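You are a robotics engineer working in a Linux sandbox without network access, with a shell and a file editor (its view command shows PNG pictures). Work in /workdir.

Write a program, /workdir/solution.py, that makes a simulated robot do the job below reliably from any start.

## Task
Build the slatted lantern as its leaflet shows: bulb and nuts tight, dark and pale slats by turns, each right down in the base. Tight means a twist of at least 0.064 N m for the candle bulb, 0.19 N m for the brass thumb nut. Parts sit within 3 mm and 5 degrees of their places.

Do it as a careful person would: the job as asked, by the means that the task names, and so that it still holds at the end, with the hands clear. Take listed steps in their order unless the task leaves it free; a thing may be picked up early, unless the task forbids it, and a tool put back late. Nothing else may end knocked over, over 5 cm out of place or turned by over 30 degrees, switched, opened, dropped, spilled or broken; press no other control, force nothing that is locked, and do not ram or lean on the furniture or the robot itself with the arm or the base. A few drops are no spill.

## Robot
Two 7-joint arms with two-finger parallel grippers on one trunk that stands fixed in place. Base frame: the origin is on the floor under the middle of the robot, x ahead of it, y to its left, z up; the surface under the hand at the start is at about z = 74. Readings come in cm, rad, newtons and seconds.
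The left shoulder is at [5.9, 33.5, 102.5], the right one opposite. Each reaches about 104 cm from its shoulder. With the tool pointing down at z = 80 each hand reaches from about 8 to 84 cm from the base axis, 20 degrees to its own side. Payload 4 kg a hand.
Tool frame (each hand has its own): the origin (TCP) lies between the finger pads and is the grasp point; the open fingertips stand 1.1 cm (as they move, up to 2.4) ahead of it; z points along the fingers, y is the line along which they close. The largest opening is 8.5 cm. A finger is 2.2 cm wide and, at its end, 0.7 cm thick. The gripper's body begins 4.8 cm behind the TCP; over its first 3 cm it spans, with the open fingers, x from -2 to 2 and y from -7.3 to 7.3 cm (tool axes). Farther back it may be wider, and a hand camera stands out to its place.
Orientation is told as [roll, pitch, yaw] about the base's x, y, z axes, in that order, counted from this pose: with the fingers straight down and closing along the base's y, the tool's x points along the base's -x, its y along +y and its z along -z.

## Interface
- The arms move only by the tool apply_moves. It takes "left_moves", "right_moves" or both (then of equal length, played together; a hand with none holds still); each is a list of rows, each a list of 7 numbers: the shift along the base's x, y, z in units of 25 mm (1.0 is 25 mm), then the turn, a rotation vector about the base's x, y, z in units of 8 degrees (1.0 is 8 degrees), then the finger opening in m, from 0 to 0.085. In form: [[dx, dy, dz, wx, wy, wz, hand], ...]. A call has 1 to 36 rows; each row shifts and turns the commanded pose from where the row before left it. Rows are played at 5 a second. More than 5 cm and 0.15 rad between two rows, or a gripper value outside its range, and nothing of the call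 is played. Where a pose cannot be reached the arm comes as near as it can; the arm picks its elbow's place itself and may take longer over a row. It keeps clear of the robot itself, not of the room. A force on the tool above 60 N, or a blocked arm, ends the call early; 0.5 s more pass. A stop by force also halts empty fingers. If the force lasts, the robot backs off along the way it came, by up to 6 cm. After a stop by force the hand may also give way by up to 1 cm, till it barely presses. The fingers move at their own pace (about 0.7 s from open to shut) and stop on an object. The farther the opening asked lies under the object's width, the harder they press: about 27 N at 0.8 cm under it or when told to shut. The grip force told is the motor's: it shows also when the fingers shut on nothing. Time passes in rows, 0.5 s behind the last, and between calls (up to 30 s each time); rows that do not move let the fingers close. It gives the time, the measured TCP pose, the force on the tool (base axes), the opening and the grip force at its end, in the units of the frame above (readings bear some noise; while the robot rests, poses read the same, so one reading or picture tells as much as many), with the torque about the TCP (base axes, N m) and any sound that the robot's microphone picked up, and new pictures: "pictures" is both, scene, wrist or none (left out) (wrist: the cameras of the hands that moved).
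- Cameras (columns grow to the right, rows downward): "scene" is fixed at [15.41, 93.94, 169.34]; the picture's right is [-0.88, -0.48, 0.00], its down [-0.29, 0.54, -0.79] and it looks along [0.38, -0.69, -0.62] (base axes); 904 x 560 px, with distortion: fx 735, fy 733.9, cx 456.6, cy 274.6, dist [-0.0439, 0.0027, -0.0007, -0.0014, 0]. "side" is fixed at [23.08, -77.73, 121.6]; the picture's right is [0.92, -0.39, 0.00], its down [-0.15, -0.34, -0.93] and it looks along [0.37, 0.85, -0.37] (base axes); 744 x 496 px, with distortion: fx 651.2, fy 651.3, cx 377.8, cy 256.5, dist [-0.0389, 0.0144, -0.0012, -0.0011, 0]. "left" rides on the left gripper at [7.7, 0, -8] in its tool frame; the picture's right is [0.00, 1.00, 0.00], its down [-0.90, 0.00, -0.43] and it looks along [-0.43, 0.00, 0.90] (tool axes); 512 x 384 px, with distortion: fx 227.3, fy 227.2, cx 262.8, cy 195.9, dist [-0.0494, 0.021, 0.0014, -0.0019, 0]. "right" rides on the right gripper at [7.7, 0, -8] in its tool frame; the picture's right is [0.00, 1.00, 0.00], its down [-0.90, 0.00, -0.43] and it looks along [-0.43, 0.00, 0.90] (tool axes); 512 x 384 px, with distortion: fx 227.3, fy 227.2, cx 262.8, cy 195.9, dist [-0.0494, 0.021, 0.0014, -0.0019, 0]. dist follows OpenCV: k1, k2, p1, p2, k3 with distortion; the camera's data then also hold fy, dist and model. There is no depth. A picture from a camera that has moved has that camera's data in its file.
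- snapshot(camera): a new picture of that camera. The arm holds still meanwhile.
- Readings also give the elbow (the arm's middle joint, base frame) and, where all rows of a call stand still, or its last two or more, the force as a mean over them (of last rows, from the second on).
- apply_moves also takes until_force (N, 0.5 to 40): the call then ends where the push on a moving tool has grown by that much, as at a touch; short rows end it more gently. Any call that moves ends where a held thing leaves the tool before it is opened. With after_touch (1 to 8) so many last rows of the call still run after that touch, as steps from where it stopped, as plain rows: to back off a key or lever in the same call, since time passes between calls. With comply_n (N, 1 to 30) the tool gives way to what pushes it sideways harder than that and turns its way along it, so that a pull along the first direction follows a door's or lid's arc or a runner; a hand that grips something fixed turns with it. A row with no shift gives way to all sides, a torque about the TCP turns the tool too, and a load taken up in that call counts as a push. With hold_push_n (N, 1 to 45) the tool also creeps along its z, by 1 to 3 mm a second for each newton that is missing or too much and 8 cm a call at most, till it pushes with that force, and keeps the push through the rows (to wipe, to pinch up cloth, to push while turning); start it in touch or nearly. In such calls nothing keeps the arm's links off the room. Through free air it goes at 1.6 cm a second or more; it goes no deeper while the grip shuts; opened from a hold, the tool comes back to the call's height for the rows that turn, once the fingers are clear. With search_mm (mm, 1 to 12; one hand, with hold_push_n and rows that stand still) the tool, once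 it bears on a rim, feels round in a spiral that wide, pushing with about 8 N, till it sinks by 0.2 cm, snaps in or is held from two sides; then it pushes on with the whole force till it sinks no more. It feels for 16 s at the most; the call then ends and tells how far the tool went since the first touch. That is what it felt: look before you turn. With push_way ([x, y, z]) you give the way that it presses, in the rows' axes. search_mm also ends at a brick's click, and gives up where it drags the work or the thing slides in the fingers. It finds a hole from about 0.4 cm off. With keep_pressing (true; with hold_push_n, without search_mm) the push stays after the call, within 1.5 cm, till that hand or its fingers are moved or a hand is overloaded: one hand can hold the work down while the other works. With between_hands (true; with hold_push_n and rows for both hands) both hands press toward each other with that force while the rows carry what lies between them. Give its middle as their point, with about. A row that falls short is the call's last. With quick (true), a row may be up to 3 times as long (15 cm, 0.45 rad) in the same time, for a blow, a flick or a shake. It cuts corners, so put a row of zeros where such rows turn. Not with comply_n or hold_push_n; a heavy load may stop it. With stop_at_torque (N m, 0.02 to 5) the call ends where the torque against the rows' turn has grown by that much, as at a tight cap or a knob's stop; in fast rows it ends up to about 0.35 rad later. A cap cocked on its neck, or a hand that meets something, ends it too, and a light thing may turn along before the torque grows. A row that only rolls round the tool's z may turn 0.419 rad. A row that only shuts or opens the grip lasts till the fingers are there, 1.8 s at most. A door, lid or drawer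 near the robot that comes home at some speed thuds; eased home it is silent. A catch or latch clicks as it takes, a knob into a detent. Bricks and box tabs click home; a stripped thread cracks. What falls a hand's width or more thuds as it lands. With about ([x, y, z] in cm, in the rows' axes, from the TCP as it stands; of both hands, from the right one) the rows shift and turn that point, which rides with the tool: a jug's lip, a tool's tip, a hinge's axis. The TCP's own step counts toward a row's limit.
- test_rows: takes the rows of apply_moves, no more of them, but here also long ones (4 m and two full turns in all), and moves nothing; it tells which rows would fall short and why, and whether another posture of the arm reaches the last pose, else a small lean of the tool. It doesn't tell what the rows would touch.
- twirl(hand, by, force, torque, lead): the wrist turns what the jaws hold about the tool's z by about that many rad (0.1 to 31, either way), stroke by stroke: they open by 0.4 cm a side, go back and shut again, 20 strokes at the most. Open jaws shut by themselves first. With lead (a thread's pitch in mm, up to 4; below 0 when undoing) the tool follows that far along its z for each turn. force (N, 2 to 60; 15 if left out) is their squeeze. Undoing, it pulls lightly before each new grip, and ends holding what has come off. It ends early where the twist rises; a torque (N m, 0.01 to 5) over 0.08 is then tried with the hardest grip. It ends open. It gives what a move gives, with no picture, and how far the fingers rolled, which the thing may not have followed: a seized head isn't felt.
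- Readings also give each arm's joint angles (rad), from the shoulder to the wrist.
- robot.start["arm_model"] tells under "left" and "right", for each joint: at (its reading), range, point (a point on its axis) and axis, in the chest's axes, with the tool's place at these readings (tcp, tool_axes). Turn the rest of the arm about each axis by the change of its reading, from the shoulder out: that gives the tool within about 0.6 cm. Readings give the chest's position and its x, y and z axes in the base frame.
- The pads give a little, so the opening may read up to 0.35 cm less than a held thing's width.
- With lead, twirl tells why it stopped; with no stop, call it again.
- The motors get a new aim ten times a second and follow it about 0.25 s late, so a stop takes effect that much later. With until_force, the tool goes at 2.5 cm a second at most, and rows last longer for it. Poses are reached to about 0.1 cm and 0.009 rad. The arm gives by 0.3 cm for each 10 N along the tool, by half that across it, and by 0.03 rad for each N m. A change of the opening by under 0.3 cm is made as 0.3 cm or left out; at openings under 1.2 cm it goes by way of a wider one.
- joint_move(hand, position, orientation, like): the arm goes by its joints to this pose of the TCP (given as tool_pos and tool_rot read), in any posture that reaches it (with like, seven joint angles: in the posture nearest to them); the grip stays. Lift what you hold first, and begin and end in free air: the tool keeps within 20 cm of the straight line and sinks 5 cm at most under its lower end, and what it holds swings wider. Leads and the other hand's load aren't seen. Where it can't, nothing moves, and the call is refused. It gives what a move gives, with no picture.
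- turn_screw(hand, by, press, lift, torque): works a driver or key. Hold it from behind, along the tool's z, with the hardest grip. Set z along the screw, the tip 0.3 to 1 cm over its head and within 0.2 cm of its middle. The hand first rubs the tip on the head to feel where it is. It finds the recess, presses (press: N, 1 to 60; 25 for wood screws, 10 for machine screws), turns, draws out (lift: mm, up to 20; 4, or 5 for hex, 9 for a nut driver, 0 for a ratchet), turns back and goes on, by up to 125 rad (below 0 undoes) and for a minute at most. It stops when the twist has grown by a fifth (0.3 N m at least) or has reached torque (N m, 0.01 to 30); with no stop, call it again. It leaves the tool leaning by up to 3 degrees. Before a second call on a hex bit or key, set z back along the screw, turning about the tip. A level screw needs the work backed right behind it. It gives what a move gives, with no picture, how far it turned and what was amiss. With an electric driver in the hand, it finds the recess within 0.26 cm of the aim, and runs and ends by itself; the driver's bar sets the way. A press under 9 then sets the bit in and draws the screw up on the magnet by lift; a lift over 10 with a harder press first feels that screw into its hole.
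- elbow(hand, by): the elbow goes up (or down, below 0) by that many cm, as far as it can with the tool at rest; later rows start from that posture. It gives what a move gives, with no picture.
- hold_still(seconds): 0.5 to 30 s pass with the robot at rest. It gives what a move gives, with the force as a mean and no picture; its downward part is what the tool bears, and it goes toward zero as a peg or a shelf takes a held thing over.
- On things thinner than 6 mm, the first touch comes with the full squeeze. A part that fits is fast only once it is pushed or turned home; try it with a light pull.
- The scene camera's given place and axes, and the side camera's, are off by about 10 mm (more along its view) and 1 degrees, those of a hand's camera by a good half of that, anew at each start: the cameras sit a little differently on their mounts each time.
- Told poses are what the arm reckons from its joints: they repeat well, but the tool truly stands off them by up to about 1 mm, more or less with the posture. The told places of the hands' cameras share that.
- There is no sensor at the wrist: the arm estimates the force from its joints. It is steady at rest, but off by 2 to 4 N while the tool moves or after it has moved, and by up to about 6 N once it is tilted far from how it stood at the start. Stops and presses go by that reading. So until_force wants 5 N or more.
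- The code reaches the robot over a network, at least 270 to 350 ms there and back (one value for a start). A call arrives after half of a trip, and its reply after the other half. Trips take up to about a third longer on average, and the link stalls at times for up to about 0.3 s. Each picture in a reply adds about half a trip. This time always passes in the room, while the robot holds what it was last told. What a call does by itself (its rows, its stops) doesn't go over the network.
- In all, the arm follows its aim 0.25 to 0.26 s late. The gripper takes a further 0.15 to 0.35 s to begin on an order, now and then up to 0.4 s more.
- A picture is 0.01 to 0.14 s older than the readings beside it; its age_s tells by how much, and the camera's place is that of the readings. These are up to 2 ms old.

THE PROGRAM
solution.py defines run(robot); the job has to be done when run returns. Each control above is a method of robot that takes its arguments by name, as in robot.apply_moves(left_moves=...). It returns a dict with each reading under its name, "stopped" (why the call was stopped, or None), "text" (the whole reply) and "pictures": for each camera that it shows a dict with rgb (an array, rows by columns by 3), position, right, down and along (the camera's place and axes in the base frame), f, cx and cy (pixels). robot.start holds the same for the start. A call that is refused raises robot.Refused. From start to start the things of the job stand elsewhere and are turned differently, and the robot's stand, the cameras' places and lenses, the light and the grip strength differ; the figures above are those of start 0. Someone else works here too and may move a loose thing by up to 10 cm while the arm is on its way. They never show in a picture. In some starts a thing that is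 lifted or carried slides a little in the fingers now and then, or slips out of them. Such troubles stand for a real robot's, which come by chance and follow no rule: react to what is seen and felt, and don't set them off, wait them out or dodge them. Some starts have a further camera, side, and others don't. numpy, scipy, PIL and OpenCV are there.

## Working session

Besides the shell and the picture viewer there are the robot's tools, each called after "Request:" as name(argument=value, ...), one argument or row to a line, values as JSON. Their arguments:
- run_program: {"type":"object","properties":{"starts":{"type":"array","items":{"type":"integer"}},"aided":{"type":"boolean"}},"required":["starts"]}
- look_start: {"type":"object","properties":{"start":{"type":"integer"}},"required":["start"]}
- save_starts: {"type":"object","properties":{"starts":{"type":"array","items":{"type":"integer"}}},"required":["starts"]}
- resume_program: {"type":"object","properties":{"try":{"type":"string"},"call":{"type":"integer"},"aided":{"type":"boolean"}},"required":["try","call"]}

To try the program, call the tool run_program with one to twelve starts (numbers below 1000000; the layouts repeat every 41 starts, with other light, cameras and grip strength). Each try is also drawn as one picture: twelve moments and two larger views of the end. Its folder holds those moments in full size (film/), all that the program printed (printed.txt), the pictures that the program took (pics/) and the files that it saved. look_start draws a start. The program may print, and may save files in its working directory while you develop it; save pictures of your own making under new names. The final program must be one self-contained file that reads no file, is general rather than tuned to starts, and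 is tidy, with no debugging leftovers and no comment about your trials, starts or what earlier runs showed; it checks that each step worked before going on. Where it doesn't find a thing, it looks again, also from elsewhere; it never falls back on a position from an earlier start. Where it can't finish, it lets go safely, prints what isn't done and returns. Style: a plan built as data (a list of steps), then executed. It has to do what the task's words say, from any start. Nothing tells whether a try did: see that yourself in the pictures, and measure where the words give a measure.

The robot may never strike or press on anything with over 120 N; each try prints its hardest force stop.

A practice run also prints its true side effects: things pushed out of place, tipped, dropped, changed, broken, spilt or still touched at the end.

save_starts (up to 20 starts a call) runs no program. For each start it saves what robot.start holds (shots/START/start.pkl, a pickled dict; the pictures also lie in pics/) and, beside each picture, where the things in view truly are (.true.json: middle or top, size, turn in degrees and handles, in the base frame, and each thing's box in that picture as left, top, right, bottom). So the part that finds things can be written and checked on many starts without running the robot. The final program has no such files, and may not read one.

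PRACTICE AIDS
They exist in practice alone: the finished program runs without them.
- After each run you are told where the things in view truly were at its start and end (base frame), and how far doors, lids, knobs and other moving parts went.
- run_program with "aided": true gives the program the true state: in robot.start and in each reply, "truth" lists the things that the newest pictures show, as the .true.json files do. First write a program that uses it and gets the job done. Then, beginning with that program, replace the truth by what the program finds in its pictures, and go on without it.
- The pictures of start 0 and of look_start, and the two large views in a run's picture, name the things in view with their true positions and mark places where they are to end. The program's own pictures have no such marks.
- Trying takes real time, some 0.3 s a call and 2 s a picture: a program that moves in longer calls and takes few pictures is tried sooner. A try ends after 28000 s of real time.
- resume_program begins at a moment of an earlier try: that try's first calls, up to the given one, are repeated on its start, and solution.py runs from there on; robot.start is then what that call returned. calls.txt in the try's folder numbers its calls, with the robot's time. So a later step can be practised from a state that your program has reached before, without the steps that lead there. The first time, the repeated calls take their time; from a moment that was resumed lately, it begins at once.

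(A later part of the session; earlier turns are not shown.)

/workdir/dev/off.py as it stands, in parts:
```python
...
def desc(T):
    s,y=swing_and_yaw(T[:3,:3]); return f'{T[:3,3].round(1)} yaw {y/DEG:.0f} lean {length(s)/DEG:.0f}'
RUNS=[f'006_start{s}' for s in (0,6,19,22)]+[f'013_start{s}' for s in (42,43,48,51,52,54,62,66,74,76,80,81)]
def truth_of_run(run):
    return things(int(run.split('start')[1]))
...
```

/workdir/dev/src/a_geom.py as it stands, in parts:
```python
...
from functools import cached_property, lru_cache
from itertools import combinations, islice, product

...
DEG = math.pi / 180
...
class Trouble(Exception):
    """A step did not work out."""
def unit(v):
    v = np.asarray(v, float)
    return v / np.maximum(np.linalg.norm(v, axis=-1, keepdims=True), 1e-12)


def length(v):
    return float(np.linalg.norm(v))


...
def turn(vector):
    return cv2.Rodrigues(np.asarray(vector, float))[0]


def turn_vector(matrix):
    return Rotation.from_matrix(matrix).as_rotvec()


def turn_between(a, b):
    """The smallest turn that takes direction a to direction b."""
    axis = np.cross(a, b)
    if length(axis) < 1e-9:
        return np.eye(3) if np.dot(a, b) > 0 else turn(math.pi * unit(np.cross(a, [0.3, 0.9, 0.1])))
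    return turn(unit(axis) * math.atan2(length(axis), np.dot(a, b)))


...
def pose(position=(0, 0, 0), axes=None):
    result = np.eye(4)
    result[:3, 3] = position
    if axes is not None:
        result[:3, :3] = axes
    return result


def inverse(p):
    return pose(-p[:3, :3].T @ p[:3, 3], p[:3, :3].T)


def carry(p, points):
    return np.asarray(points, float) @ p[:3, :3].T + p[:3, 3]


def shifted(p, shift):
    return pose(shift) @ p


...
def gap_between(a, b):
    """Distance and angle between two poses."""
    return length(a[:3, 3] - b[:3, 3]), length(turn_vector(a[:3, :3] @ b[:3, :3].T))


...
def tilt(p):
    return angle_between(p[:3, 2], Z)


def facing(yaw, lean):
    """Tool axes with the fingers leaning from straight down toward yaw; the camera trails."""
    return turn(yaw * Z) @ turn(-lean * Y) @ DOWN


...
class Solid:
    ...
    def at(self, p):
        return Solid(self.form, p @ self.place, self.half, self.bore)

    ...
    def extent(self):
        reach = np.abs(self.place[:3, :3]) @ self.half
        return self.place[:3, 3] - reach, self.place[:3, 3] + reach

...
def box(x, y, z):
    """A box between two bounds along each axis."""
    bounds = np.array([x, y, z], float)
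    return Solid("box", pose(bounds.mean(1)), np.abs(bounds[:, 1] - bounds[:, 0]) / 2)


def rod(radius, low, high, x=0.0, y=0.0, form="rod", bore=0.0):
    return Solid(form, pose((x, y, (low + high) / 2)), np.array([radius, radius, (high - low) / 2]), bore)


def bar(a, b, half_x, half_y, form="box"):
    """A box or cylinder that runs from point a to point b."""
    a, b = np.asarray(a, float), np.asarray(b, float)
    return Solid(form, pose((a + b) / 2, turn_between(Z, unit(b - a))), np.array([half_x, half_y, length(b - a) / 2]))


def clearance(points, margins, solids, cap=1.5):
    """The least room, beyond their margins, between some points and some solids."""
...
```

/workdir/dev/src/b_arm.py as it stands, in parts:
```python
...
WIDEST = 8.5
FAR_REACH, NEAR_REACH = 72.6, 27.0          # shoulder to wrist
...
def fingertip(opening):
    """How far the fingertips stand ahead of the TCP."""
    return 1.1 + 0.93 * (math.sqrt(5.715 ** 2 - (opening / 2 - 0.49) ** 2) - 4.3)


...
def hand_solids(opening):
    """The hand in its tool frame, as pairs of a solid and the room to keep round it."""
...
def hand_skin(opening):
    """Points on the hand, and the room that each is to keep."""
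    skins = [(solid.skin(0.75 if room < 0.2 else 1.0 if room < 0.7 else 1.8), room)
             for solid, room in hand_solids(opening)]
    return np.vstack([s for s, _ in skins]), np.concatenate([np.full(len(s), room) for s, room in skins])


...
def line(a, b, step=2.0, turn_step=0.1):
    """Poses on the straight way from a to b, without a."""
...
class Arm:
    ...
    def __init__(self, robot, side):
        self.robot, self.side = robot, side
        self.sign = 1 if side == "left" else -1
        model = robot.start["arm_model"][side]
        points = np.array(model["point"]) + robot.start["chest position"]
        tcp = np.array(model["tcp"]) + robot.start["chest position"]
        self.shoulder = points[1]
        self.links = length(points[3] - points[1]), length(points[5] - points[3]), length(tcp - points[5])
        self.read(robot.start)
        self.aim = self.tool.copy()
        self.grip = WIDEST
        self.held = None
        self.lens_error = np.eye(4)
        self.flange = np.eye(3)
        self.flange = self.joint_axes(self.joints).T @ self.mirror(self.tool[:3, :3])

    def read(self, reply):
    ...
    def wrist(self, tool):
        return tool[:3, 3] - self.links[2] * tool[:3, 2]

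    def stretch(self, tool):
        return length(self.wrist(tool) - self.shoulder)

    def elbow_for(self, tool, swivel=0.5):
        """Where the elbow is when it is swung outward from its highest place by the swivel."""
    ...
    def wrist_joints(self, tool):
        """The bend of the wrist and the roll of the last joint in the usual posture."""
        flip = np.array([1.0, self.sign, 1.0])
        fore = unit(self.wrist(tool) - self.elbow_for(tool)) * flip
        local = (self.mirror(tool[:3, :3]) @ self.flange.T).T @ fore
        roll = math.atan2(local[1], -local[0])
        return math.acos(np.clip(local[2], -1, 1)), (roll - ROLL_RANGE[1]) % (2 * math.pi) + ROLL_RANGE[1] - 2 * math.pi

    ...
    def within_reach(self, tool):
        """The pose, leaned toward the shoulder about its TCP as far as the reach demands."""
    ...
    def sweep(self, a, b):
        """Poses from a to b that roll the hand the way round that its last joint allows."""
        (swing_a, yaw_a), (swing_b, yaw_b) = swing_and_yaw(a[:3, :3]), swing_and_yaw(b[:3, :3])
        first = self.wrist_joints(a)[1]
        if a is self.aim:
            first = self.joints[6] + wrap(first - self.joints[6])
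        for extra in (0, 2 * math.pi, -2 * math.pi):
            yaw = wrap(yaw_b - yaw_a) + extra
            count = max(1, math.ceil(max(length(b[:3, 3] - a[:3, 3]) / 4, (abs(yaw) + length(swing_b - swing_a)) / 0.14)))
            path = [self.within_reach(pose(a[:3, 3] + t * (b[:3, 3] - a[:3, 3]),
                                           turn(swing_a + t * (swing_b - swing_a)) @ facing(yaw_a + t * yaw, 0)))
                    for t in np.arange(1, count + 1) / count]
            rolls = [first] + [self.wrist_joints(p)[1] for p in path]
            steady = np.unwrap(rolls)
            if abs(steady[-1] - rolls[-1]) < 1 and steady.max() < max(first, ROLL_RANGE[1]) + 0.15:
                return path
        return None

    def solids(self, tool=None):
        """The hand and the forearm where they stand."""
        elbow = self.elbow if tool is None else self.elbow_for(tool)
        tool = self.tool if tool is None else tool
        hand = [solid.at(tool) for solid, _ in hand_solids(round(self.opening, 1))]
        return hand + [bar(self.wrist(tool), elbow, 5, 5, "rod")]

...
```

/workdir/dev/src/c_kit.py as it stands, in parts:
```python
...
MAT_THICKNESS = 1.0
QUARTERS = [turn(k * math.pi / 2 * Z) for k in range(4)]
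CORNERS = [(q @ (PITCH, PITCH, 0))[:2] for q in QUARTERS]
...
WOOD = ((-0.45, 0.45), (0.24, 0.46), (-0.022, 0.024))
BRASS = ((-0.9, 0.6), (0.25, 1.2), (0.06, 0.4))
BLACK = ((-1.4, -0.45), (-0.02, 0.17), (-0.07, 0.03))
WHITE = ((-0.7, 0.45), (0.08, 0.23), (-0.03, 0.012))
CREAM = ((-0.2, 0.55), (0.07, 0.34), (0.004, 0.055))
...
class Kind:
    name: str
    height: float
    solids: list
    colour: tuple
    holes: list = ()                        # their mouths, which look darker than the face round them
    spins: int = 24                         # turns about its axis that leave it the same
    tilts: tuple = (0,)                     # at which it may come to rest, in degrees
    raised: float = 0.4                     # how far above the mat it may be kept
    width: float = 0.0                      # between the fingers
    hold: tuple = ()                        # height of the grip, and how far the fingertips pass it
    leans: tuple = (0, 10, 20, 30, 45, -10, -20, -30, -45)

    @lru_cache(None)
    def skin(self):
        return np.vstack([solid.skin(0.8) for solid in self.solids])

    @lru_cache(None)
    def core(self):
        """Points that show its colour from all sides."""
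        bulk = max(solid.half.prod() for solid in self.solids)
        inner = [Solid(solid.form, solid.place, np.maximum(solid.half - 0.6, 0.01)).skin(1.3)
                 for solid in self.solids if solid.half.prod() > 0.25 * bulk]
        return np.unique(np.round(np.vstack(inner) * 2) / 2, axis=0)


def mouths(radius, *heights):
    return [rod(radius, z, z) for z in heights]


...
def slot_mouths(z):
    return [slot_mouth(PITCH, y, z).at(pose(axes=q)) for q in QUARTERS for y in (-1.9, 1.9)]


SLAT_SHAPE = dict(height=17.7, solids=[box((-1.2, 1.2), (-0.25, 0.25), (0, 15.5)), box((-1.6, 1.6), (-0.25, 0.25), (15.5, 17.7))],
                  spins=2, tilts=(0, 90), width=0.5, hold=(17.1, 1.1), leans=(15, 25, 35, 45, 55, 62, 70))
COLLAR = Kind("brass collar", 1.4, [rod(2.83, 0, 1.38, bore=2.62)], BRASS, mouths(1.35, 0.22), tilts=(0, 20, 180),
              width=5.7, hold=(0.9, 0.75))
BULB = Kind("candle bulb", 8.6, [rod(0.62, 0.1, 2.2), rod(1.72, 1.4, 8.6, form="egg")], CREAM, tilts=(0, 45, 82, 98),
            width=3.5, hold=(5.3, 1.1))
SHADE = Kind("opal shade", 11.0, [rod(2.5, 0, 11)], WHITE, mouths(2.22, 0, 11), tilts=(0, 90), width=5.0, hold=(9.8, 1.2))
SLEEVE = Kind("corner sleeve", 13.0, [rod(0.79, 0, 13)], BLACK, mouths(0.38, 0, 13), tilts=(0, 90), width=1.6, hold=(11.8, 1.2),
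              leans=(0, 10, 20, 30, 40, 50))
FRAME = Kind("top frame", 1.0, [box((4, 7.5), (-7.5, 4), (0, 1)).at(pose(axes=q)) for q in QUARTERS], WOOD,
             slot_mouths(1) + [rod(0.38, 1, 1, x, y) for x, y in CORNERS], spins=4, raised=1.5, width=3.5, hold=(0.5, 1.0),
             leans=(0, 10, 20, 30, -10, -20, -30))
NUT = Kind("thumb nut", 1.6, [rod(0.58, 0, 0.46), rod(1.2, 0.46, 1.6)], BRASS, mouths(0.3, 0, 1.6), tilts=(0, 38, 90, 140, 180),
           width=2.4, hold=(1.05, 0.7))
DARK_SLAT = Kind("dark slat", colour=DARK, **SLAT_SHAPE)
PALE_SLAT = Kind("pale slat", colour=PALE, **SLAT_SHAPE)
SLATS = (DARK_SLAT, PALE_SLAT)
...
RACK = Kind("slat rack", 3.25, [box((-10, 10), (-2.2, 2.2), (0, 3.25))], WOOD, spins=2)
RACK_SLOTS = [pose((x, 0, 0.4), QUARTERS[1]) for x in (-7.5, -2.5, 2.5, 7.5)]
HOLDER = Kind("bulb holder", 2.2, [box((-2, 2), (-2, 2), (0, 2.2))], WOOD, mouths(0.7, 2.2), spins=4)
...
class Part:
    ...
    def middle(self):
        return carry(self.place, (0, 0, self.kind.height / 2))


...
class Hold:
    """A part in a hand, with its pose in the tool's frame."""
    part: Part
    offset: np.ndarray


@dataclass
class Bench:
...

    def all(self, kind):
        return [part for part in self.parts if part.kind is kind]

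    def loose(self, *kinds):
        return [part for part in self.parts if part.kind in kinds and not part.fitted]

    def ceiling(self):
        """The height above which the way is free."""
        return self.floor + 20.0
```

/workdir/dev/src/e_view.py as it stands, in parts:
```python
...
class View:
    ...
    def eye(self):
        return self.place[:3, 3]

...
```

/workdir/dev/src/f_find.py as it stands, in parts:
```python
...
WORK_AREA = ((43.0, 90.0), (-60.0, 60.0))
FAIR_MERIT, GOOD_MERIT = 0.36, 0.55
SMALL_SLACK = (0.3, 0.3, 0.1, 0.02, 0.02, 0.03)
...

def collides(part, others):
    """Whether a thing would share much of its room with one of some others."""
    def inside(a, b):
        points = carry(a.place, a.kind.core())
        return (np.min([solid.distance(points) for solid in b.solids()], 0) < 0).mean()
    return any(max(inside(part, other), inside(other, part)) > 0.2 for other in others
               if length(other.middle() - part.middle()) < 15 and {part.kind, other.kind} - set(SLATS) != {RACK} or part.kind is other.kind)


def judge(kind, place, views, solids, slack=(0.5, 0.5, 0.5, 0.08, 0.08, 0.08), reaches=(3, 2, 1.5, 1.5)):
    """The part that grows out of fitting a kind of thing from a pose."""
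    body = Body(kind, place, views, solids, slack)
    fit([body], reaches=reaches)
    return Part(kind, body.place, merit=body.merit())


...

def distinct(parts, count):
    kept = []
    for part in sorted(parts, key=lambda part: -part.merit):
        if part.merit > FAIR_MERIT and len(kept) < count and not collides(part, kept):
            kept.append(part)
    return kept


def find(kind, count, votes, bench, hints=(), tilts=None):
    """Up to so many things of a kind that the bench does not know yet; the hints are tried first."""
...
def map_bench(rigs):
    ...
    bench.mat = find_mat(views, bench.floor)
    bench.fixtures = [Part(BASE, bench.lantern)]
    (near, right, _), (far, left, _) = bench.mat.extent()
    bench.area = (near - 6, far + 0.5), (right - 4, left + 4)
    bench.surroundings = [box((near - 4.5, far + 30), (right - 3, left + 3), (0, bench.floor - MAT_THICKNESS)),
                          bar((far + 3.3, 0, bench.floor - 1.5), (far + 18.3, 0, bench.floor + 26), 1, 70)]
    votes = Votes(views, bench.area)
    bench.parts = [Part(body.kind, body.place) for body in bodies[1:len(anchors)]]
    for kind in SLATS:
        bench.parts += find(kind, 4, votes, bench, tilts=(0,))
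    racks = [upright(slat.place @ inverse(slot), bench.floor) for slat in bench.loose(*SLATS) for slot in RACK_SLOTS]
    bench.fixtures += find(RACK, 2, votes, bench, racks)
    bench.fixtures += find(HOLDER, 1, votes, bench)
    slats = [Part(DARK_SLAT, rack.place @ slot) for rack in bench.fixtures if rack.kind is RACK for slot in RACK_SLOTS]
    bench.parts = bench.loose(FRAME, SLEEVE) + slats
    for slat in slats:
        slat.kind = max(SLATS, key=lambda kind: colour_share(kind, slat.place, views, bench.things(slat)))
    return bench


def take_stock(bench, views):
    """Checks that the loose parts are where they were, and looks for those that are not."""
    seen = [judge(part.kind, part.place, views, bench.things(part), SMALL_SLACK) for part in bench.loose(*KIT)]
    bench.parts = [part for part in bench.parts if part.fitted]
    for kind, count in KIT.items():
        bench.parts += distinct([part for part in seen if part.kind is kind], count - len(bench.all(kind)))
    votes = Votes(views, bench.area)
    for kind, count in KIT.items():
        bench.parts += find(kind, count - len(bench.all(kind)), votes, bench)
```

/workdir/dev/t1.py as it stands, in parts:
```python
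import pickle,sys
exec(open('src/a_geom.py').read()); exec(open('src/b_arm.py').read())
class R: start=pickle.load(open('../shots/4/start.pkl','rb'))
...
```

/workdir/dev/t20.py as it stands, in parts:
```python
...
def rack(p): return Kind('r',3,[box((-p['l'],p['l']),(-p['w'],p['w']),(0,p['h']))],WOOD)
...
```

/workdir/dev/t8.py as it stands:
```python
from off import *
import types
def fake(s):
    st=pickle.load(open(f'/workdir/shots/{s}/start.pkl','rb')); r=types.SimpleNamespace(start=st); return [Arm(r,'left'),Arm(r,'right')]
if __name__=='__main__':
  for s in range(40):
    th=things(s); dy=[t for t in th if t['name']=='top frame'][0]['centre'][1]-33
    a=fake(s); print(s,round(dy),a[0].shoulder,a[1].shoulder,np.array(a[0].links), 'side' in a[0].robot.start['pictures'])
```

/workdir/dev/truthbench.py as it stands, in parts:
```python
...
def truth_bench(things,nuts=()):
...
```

```bash
cd /workdir/dev; 
python - <<'E'
s=open('src/c_kit.py').read()
a=s.index('    width: float = 0.0'); b=s.index('    @lru_cache(None)\n    def skin')
s=s[:a]+'''    stand: list = ()                        # what it is kept on
    holds: list = ()                        # height of a grip, how far the fingertips pass it, width; the usual one first
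    leans: tuple = (0, 10, 20, 30, 45, -10, -20, -30, -45)

'''+s[b:]
a=s.index('SLAT_SHAPE ='); b=s.index('DARK_SLAT = ')
s=s[:a]+'''SLAT_SHAPE = dict(height=17.7, solids=[box((-1.2, 1.2), (-0.25, 0.25), (0, 15.5)), box((-1.6, 1.6), (-0.25, 0.25), (15.5, 17.7))],
                  spins=2, tilts=(0, 90), holds=[(17.1, 1.1, 0.5)], leans=(15, 25, 35, 45, 55, 62, 70))
COLLAR = Kind("brass collar", 1.4, [rod(2.83, 0, 1.38, bore=2.62)], BRASS, mouths(1.35, 0.22), tilts=(0, 20, 180),
              holds=[(0.9, 0.75, 5.66)])
BULB = Kind("candle bulb", 8.6, [rod(0.62, 0.1, 2.2), rod(1.72, 1.4, 8.6, form="egg")], CREAM, tilts=(0, 45, 82, 98),
            holds=[(5.3, 1.1, 3.45), (5.0, 0.9, 3.45), (5.0, 0.4, 3.45), (0.9, 0.7, 1.35), (0.3, 0.5, 1.35)])
SHADE = Kind("opal shade", 11.0, [rod(2.5, 0, 11)], WHITE, mouths(2.22, 0, 11), tilts=(0, 90), holds=[(9.8, 1.2, 5.0)])
SLEEVE = Kind("corner sleeve", 13.0, [rod(0.79, 0, 13)], BLACK, mouths(0.38, 0, 13), tilts=(0, 90), stand=[rod(0.4, 0, 3.5)],
              holds=[(11.8, 1.2, 1.55), (11.8, -0.25, 1.55)], leans=(0, 10, 20, 30, 40, 50))
FRAME = Kind("top frame", 1.0, [box((4, 7.5), (-7.5, 4), (0, 1)).at(pose(axes=q)) for q in QUARTERS], WOOD,
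             slot_mouths(1) + [rod(0.38, 1, 1, x, y) for x, y in CORNERS], spins=4, raised=1.5,
             stand=[box((4.8, 6.8), (-8.8, 8.8), (-1.2, 0)).at(pose(axes=q)) for q in QUARTERS],
             holds=[(0.5, 1.0, 3.5), (0.6, 0.4, 3.5)], leans=(0, 10, 20, 30, -10, -20, -30))
NUT = Kind("thumb nut", 1.6, [rod(0.58, 0, 0.46), rod(1.2, 0.46, 1.6)], BRASS, mouths(0.3, 0, 1.6), tilts=(0, 38, 90, 140, 180),
           holds=[(1.05, 0.7, 2.4), (1.05, 0.3, 2.4)])
'''+s[b:]
s=s.replace('''    part: Part
    offset: np.ndarray
''','''    part: Part
    offset: np.ndarray
    width: float
''')
s=s.replace('''    def all(self, kind):
        return [part for part in self.parts if part.kind is kind]
''','''    def all(self, kind):
        return [part for part in self.fixtures + self.parts if part.kind is kind]

    def fitted(self, *kinds):
        return [part for part in self.parts if part.kind in kinds and part.fitted]
''')
open('src/c_kit.py','w').write(s)

s=open('src/f_find.py').read()
a=s.index('def collides'); b=s.index('def judge')
s=s[:a]+'''def collides(part, others):
    """Whether a thing would share much of its room with one of some others."""
    def inside(a, b):
        if a.kind in SLATS and b.kind is RACK or length(a.middle() - b.middle()) > 18:
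            return 0.0
        points = carry(a.place, a.kind.core())
        return (np.min([solid.distance(points) for solid in b.solids()], 0) < 0).mean()
    return any(max(inside(part, other), inside(other, part)) > 0.2 for other in others)


'''+s[b:]
s=s.replace('''def distinct(parts, count):''','''def distinct(parts, count, least=FAIR_MERIT):''').replace("part.merit > FAIR_MERIT and","part.merit > least and")
s=s.replace("FAIR_MERIT, GOOD_MERIT = 0.36, 0.55","POOR_MERIT, FAIR_MERIT, GOOD_MERIT = 0.25, 0.36, 0.55")
s=s.replace('''    for kind in SLATS:
        bench.parts += find(kind, 4, votes, bench, tilts=(0,))''','''    bench.surroundings += [solid.at(part.place) for part in bench.parts for solid in part.kind.stand]
    for kind in SLATS:
        bench.parts += find(kind, 4, votes, bench, tilts=(0,))''')
s=s.replace("[Part(DARK_SLAT, rack.place @ slot) for rack in bench.fixtures if rack.kind is RACK for slot in RACK_SLOTS]","[Part(DARK_SLAT, rack.place @ slot) for rack in bench.all(RACK) for slot in RACK_SLOTS]")
s=s.replace('''        bench.parts += distinct([part for part in seen if part.kind is kind], count - len(bench.all(kind)))''','''        least = POOR_MERIT if kind in SLATS else GOOD_MERIT - 0.1
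        bench.parts += distinct([part for part in seen if part.kind is kind], count - len(bench.all(kind)), least)''')
s+='''    for part in bench.loose(COLLAR, NUT, SHADE):
        for level in bench.floor, bench.floor - MAT_THICKNESS:
            if tilt(part.place) < 8 * DEG and abs(part.place[2, 3] - level) < 0.35:
                part.place = pose((*part.middle()[:2], level))
'''
open('src/f_find.py','w').write(s)

s=open('src/b_arm.py').read()
s=s.replace('''        self.lens_error = np.eye(4)
''','''        self.lens_error, self.white, self.picture = np.eye(4), np.full(3, 150.0), robot.start["pictures"][side]
''')
a=s.index('    def solids(self, tool=None)')
s=s[:a]+'''    def forearm(self, tool=None):
        if tool is None:
            return bar(self.wrist(self.tool), self.elbow, 5, 5, "rod")
        return bar(self.wrist(tool), self.elbow_for(tool), 5, 5, "rod")

    def solids(self, tool=None, opening=None):
        """The hand and the forearm, where they stand or at a pose."""
        hand = hand_solids(round(self.opening if opening is None else opening, 1))
        return [solid.at(self.tool if tool is None else tool) for solid, _ in hand] + [self.forearm(tool)]

    def load(self):
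        """Where the held part is."""
        return self.tool @ self.held.offset

    def grips_something(self, width):
        return width - 0.3 < self.opening < width + 0.45

    # Moves

    def rows(self, path, rest=0):
        rows, last = [], self.aim
        for goal in path:
            rolls = length(goal[:3, 2:] - last[:3, 2:]) < 1e-6
            for p in line(last, goal, 4.8, 0.3 if rolls else 0.145):
                rows.append([*((p[:3, 3] - last[:3, 3]) / 2.5), *(turn_vector(p[:3, :3] @ last[:3, :3].T) / (8 * DEG))])
                last = p
        return [[float(v) for v in (*row, self.grip / 100)] for row in rows + [[0] * 6] * rest]

    def follow(self, path, rest=0, **options):
        """Plays a path; tells why it ended early, or None."""
        rows = self.rows(path, rest)
        size = math.ceil(len(rows) / math.ceil(len(rows) / 36))
        for first in range(0, len(rows), size):
            self.read(self.robot.apply_moves(**{f"{self.side}_moves": rows[first:first + size]}, **options))
            if self.reply["stopped"]:
                break
        goal = path[-1] if path else self.aim
        distance, angle = gap_between(self.tool, goal)
        missed = "the arm fell short" if distance > 1.2 or angle > 0.07 else None
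        self.aim = self.tool.copy() if self.reply["stopped"] or missed else goal.copy()
        return self.reply["stopped"] or missed

    def go(self, path, **options):
        """Plays a path through free air."""
        self.aim = self.tool.copy()
        why = self.follow(path, **options) if path else None
        if why:
            raise Trouble(f"the {self.side} arm stopped: {why}")
        if self.held and not self.grips_something(self.held.width):
            raise Trouble(f"the {self.held.part.kind.name} slipped out of the {self.side} hand")

    def nudge(self, goal, step=2.0, **options):
        """A straight move by which the measured pose is to get to the goal; the arm's aims lie 1 mm and 0.5 deg apart."""
        swing = turn_vector(goal[:3, :3] @ self.tool[:3, :3].T)
        axes = turn(swing * (np.abs(swing) > 0.33 * DEG)) @ self.aim[:3, :3]
        return self.follow(line(self.aim, pose(self.aim[:3, 3] + np.round(goal[:3, 3] - self.tool[:3, 3], 1), axes), step), **options)

    def set_grip(self, opening):
        self.grip = min(max(opening, 0.0), WIDEST)
        self.follow([], rest=1)
'''
s=s.replace('''        first = self.wrist_joints(a)[1]
        if a is self.aim:''','''        first = self.wrist_joints(a)[1]
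        if a is self.tool:''')
open('src/b_arm.py','w').write(s)
E
cat > src/d_plan.py <<'E'


# ----------------------------------------------------------------------------------------------
# Choosing grips and ways
# ----------------------------------------------------------------------------------------------

RELEASE_PLAY = 0.9                          # how much wider the fingers open to let a part go


def grip_pose(kind, hold, lean):
    """The tool's pose in a part's frame; the fingers stay clear of what the part stands on."""
    height, depth, width = hold
    axes = facing(0, lean)
    tip = height * Z + depth * axes[:, 2]
    if hold is kind.holds[0] and kind is not FRAME:
        tip[2] = max(tip[2], 0.17 + 1.1 * abs(math.sin(lean)))
    return pose(tip - fingertip(width) * axes[:, 2], axes)


def grips(kind, makeshift=False):
    """The ways to hold a kind of part: a cost, the tool's pose in the part's frame and the width."""
    leans = sorted(range(-135, 136, 15), key=abs) if makeshift else kind.leans
    for rank, hold in enumerate(kind.holds if makeshift else kind.holds[:1]):
        for lean, side in product(np.array(leans) * DEG, (-5.75, 5.75) if kind is FRAME else (0,)):
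            cost = 0.3 * rank if makeshift else 0.5 * abs(lean) + 0.6 * (lean < 0)
            yield cost, shifted(grip_pose(kind, hold, lean), side * Y), hold[2]


def spins(kind, place):
    """The poses in which a part is the same as at a place; one of them has its y axis level."""
    if kind.spins > 4:
        axis = place[:3, 2]
        side = unit(np.cross(Z, axis)) if abs(axis[2]) < math.cos(3 * DEG) else unit(np.cross(axis, X))
        place = pose(place[:3, 3], np.column_stack([np.cross(side, axis), side, axis]))
    return [place @ pose(axes=turn(2 * math.pi * k / kind.spins * Z)) for k in range(kind.spins)]


def twin(kind, place, like):
    """Of the poses in which a part is the same as at a place, the one that is turned most like another."""
    if kind.spins > 4:
        return pose(place[:3, 3], turn_between(like[:3, 2], place[:3, 2]) @ like[:3, :3])
    return min(spins(kind, place), key=lambda p: gap_between(p, like)[1])


def room_along(path, opening, solids, held=None, cap=1.5):
    """The least room that the hand, and what it holds, has along a path."""
    points, margins = hand_skin(round(opening, 1))
    if held is not None:
        load = carry(held.offset, held.part.kind.skin())
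        points, margins = np.vstack([points, load]), np.concatenate([margins, np.full(len(load), 0.1)])
    least = cap
    for first in range(0, len(path), 4):
        least = min(least, clearance(np.array([carry(p, points) for p in path[first:first + 4]]), margins, solids, cap))
        if least < -0.5:
            break
    return least


def rise_needed(tool, ceiling, held=None):
    lowest = carry(tool, hand_skin(WIDEST / 2)[0])[:, 2].min()
    if held is not None:
        lowest = min(lowest, carry(tool @ held.offset, held.part.kind.skin())[:, 2].min())
    return max(ceiling - lowest, 0.0)


def column(arm, foot, straight, rise, step=2.0):
    """Poses from a pose upward: upright as far as straight, then leaning as the reach demands."""
    rise = max(rise, straight)
    heights = np.unique(np.concatenate([np.linspace(0, straight, math.ceil(straight / step) + 1),
                                        np.linspace(straight, rise, math.ceil((rise - straight) / step) + 1)]))
    return [shifted(foot, h * Z) if h <= straight else arm.within_reach(shifted(foot, h * Z)) for h in heights]


def column_cost(arm, bench, foot, straight, opening, held, bound=math.inf):
    """What it costs to come down onto a pose and to leave it again; infinite where it cannot be done."""
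    if foot[2, 2] > -0.3:
        return math.inf
    strain = max(arm.strain(foot), arm.strain(shifted(foot, straight * Z)))
    cost = 1.5 * strain ** 2 + 0.1 * abs(arm.wrist_joints(foot)[1] - 2.0)
    if strain > 1 or cost >= bound:
        return math.inf
    solids = bench.solids(held.part)
    if room_along([foot], opening, solids, cap=0.1) < 0:
        return math.inf
    underside = carry(foot @ held.offset, held.part.kind.skin())[:, 2].min()
    tall = [solid for solid in solids if solid.extent()[1][2] > underside + 0.4]
    path = column(arm, foot, straight, rise_needed(foot, bench.ceiling(), held))
    cost += 0.3 * max(arm.strain(p) for p in path[::3]) ** 2 + gap_between(path[0], path[-1])[1]
    free = [p for p in path if p[2, 3] - foot[2, 3] > straight + 0.01]
    room = min(room_along(path, opening, tall), room_along(free, opening, tall, held))
    return math.inf if room < 0 else cost + 0.6 * (1.5 - room) ** 2


def best_column(arm, bench, held, place, straight, opening, bound=math.inf):
    """The cost and the tool's pose of the cheapest way to have a held part at a place; no pose where there is none."""
    best = bound, None
    tools = [p @ inverse(held.offset) for p in spins(held.part.kind, place)]
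    for tool in sorted((tool for tool in tools if tool[2, 2] < -0.3), key=arm.strain):
        cost = column_cost(arm, bench, tool, straight, opening, held, best[0])
        if cost < best[0]:
            best = cost, tool
    return best


@dataclass
class Transfer:
    """How a part gets from where it lies to a place."""
    arm: Arm
    held: Hold
    pick: np.ndarray
    opening: float
    cost: float


def draw_out(kind):
    """How far a part is lifted straight up from where it was kept."""
    return 3.6 if kind in (SLEEVE, *SLATS) else 2.4


def best_transfer(arms, bench, parts, place, straight, makeshift=False):
    """The cheapest way to take one of the parts to a place, or None."""
    best, kind = None, parts[0].kind
    for arm, (cost, grip, width) in product(arms, list(grips(kind, makeshift))):
        bound = best.cost if best else math.inf
        holds = [Hold(part, inverse(grip), width) for part in parts]
        if not any((p @ grip)[2, 2] < -0.3 for part in parts for p in spins(kind, part.place)):
            continue
        more, put = best_column(arm, bench, holds[0], place, straight, width + RELEASE_PLAY, bound - cost)
        for held, (play, extra) in product(holds, ((1.8, 0.0), (0.7, 0.5))) if put is not None else ():
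            spent, opening = cost + more + extra, min(width + play, WIDEST)
            last, pick = best_column(arm, bench, held, held.part.place, draw_out(kind), opening, bound - spent)
            if pick is not None:
                bound = spent + last
                best = Transfer(arm, held, pick, opening, bound)
    return best


def best_stroke(arms, bench, nut):
    """The arm, and its poses from the first to the last, that turn a nut clockwise the farthest in one grip."""
    best = None, []
    solids, width = bench.solids(nut), NUT.holds[0][2]
    for lean, arm in product((0, 10, 15, 20, 25, 30, -15, -20, -25, -30), arms):
        grip = grip_pose(NUT, NUT.holds[0], lean * DEG)
        tools = [pose(nut.place[:3, 3], turn(-15 * k * DEG * Z)) @ grip for k in range(24)]
        rolls = [arm.wrist_joints(tool)[1] for tool in tools]
        easy = [arm.strain(tool) < 0.95 and roll < 3.0 for tool, roll in zip(tools, rolls)]
        if sum(easy) > len(best[1]):
            free = [ok and room_along([tool], width + RELEASE_PLAY, solids, cap=0.1) >= 0 for ok, tool in zip(easy, tools)]
            for first in range(24):
                run = list(takewhile(lambda k: free[k] and (k == first or abs(rolls[k] - rolls[k - 1]) < 1),
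                                     ((first + n) % 24 for n in range(24))))
                steps = (len(run) - 1) // 3 * 3
                if steps + 1 > max(len(best[1]), 1):
                    best = arm, [tools[k] for k in run[(len(run) - steps - 1) // 2:][:steps + 1]]
    return best


def route(arm, goal, solids, ceiling):
    """A free path from where the arm stands to a pose, or None."""
    start, best, opening = arm.tool, (0.0, None), max(arm.grip, arm.opening)

    def raised(p, extra):
        return arm.within_reach(shifted(p, (rise_needed(p, ceiling + extra, arm.held)) * Z))

    def drawn_in(p):
        inward = (arm.shoulder + (42, 0, 0) - p[:3, 3]) * (1, 0.5, 0)
        return arm.within_reach(shifted(p, inward))

    high = raised(start, 3), raised(goal, 3)
    enough = min(1.2, *(room_along([p], opening, solids, arm.held) for p in (start, goal))) - 0.05
    for stops in ([], [raised(start, 0), raised(goal, 0)], high, [high[0], drawn_in(high[0]), drawn_in(high[1]), high[1]],
                  [raised(start, 9), raised(goal, 9)], [drawn_in(start), drawn_in(high[0]), drawn_in(high[1]), high[1]]):
        stops = [start, *(stop for stop in stops if max(gap_between(stop, start)) > 1e-4), goal]
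        legs = [arm.sweep(a, b) for a, b in zip(stops, stops[1:]) if max(gap_between(a, b)) > 1e-4]
        if any(leg is None for leg in legs):
            continue
        path = [p for leg in legs for p in leg] or [goal]
        if min(arm.stretch(p) for p in path) < NEAR_REACH - 1:
            continue
        room = room_along([p for a, b in zip([start] + path, path) for p in line(a, b, 1.6, 0.1)], opening, solids, arm.held)
        if room >= enough:
            return path
        if room > best[0]:
            best = room, path
    return best[1]
E
sed -i 's/from itertools import combinations, islice, product/from itertools import combinations, islice, product, takewhile/' src/a_geom.py
cat > t23.py <<'E'
from t8 import *
TR=pickle.load(open('cache/bulbs.pkl','rb'))
for run in RUNS:
    s=int(run.split('start')[1]); arms=fake(s%41%40); tb=truth_bench(truth_of_run(run)); q=tb.loose(BULB)[0]; q.place=TR[run]
    if tilt(q.place)<.1: continue
    t0=time.time(); print(run,q.middle()-(0,tb.lantern[1,3]-1,0),q.place[:3,2])
    for name,pl,st in (('socket',tb.lantern@pose(2*Z),1.6),('holder',tb.all(HOLDER)[0].place@pose(.3*Z),2.5)):
        tr=best_transfer(arms,tb,[q],pl,st,True)
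        print('   ',name,tr and (tr.arm.side,desc(tr.pick),tr.opening,round(tr.cost,2),desc(inverse(tr.held.offset))),'%.1f s'%(time.time()-t0))
E
export OMP_NUM_THREADS=1 OPENBLAS_NUM_THREADS=1; python t23.py
```

```text
006_start0 [ 61.2  -17.29  77.  ] [ 0.99 -0.07 -0.14]
    socket None 0.9 s
    holder None 2.7 s
006_start19 [59.71 -8.1  78.41] [-0.03  0.72  0.69]
    socket ('right', '[58.8 -6.8 80.4] yaw 43 lean 39', 5.25, np.float64(2.42), '[-0.9  0.   6.6] yaw 0 lean 30') 3.0 s
    holder ('right', '[59.  -7.5 80. ] yaw 64 lean 38', 5.25, np.float64(0.93), '[-1.   0.   5.9] yaw 0 lean 60') 6.7 s
006_start22 [ 52.4  -11.43  76.9 ] [-0.99  0.01  0.12]
    socket ('left', '[50.3 -1.4 77.5] yaw -1 lean 68', 5.25, 0.26, '[0.3 0.  6.4] yaw 0 lean 15') 0.7 s
    holder ('left', '[50.3 -1.4 77.5] yaw -1 lean 68', 5.25, 0.39, '[0.3 0.  6.4] yaw 0 lean 15') 1.9 s
013_start42 [ 64.41 -17.22  77.01] [ 0.96  0.25 -0.13]
    socket None 0.9 s
    holder None 2.7 s
013_start43 [ 65.69 -15.79  77.01] [-0.75 -0.65 -0.13]
    socket None 1.0 s
    holder None 3.2 s
013_start48 [59.2  -9.41 77.01] [-0.99 -0.05 -0.14]
    socket ('left', '[56.8 -9.5 77.6] yaw -177 lean 68', 5.25, np.float64(2.61), '[-0.9  0.   6.6] yaw 0 lean 30') 1.0 s
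    holder ('left', '[56.8 -9.5 77.6] yaw 3 lean 68', 5.25, np.float64(1.73), '[0.9 0.  6.6] yaw 0 lean 30') 3.2 s
013_start74 [ 60.72 -17.22  77.01] [-0.98 -0.12 -0.15]
    socket None 1.0 s
    holder None 3.0 s
013_start76 [ 60.71 -17.4   77.  ] [-0.99  0.05 -0.14]
    socket None 1.0 s
    holder None 3.4 s
013_start80 [ 58.8  -16.98  76.99] [-0.96  0.23 -0.14]
    socket None 1.0 s
    holder None 3.0 s
013_start81 [ 65.71 -14.31  77.  ] [ 0.32  0.93 -0.15]
    socket None 0.9 s
    holder None 2.9 s
```

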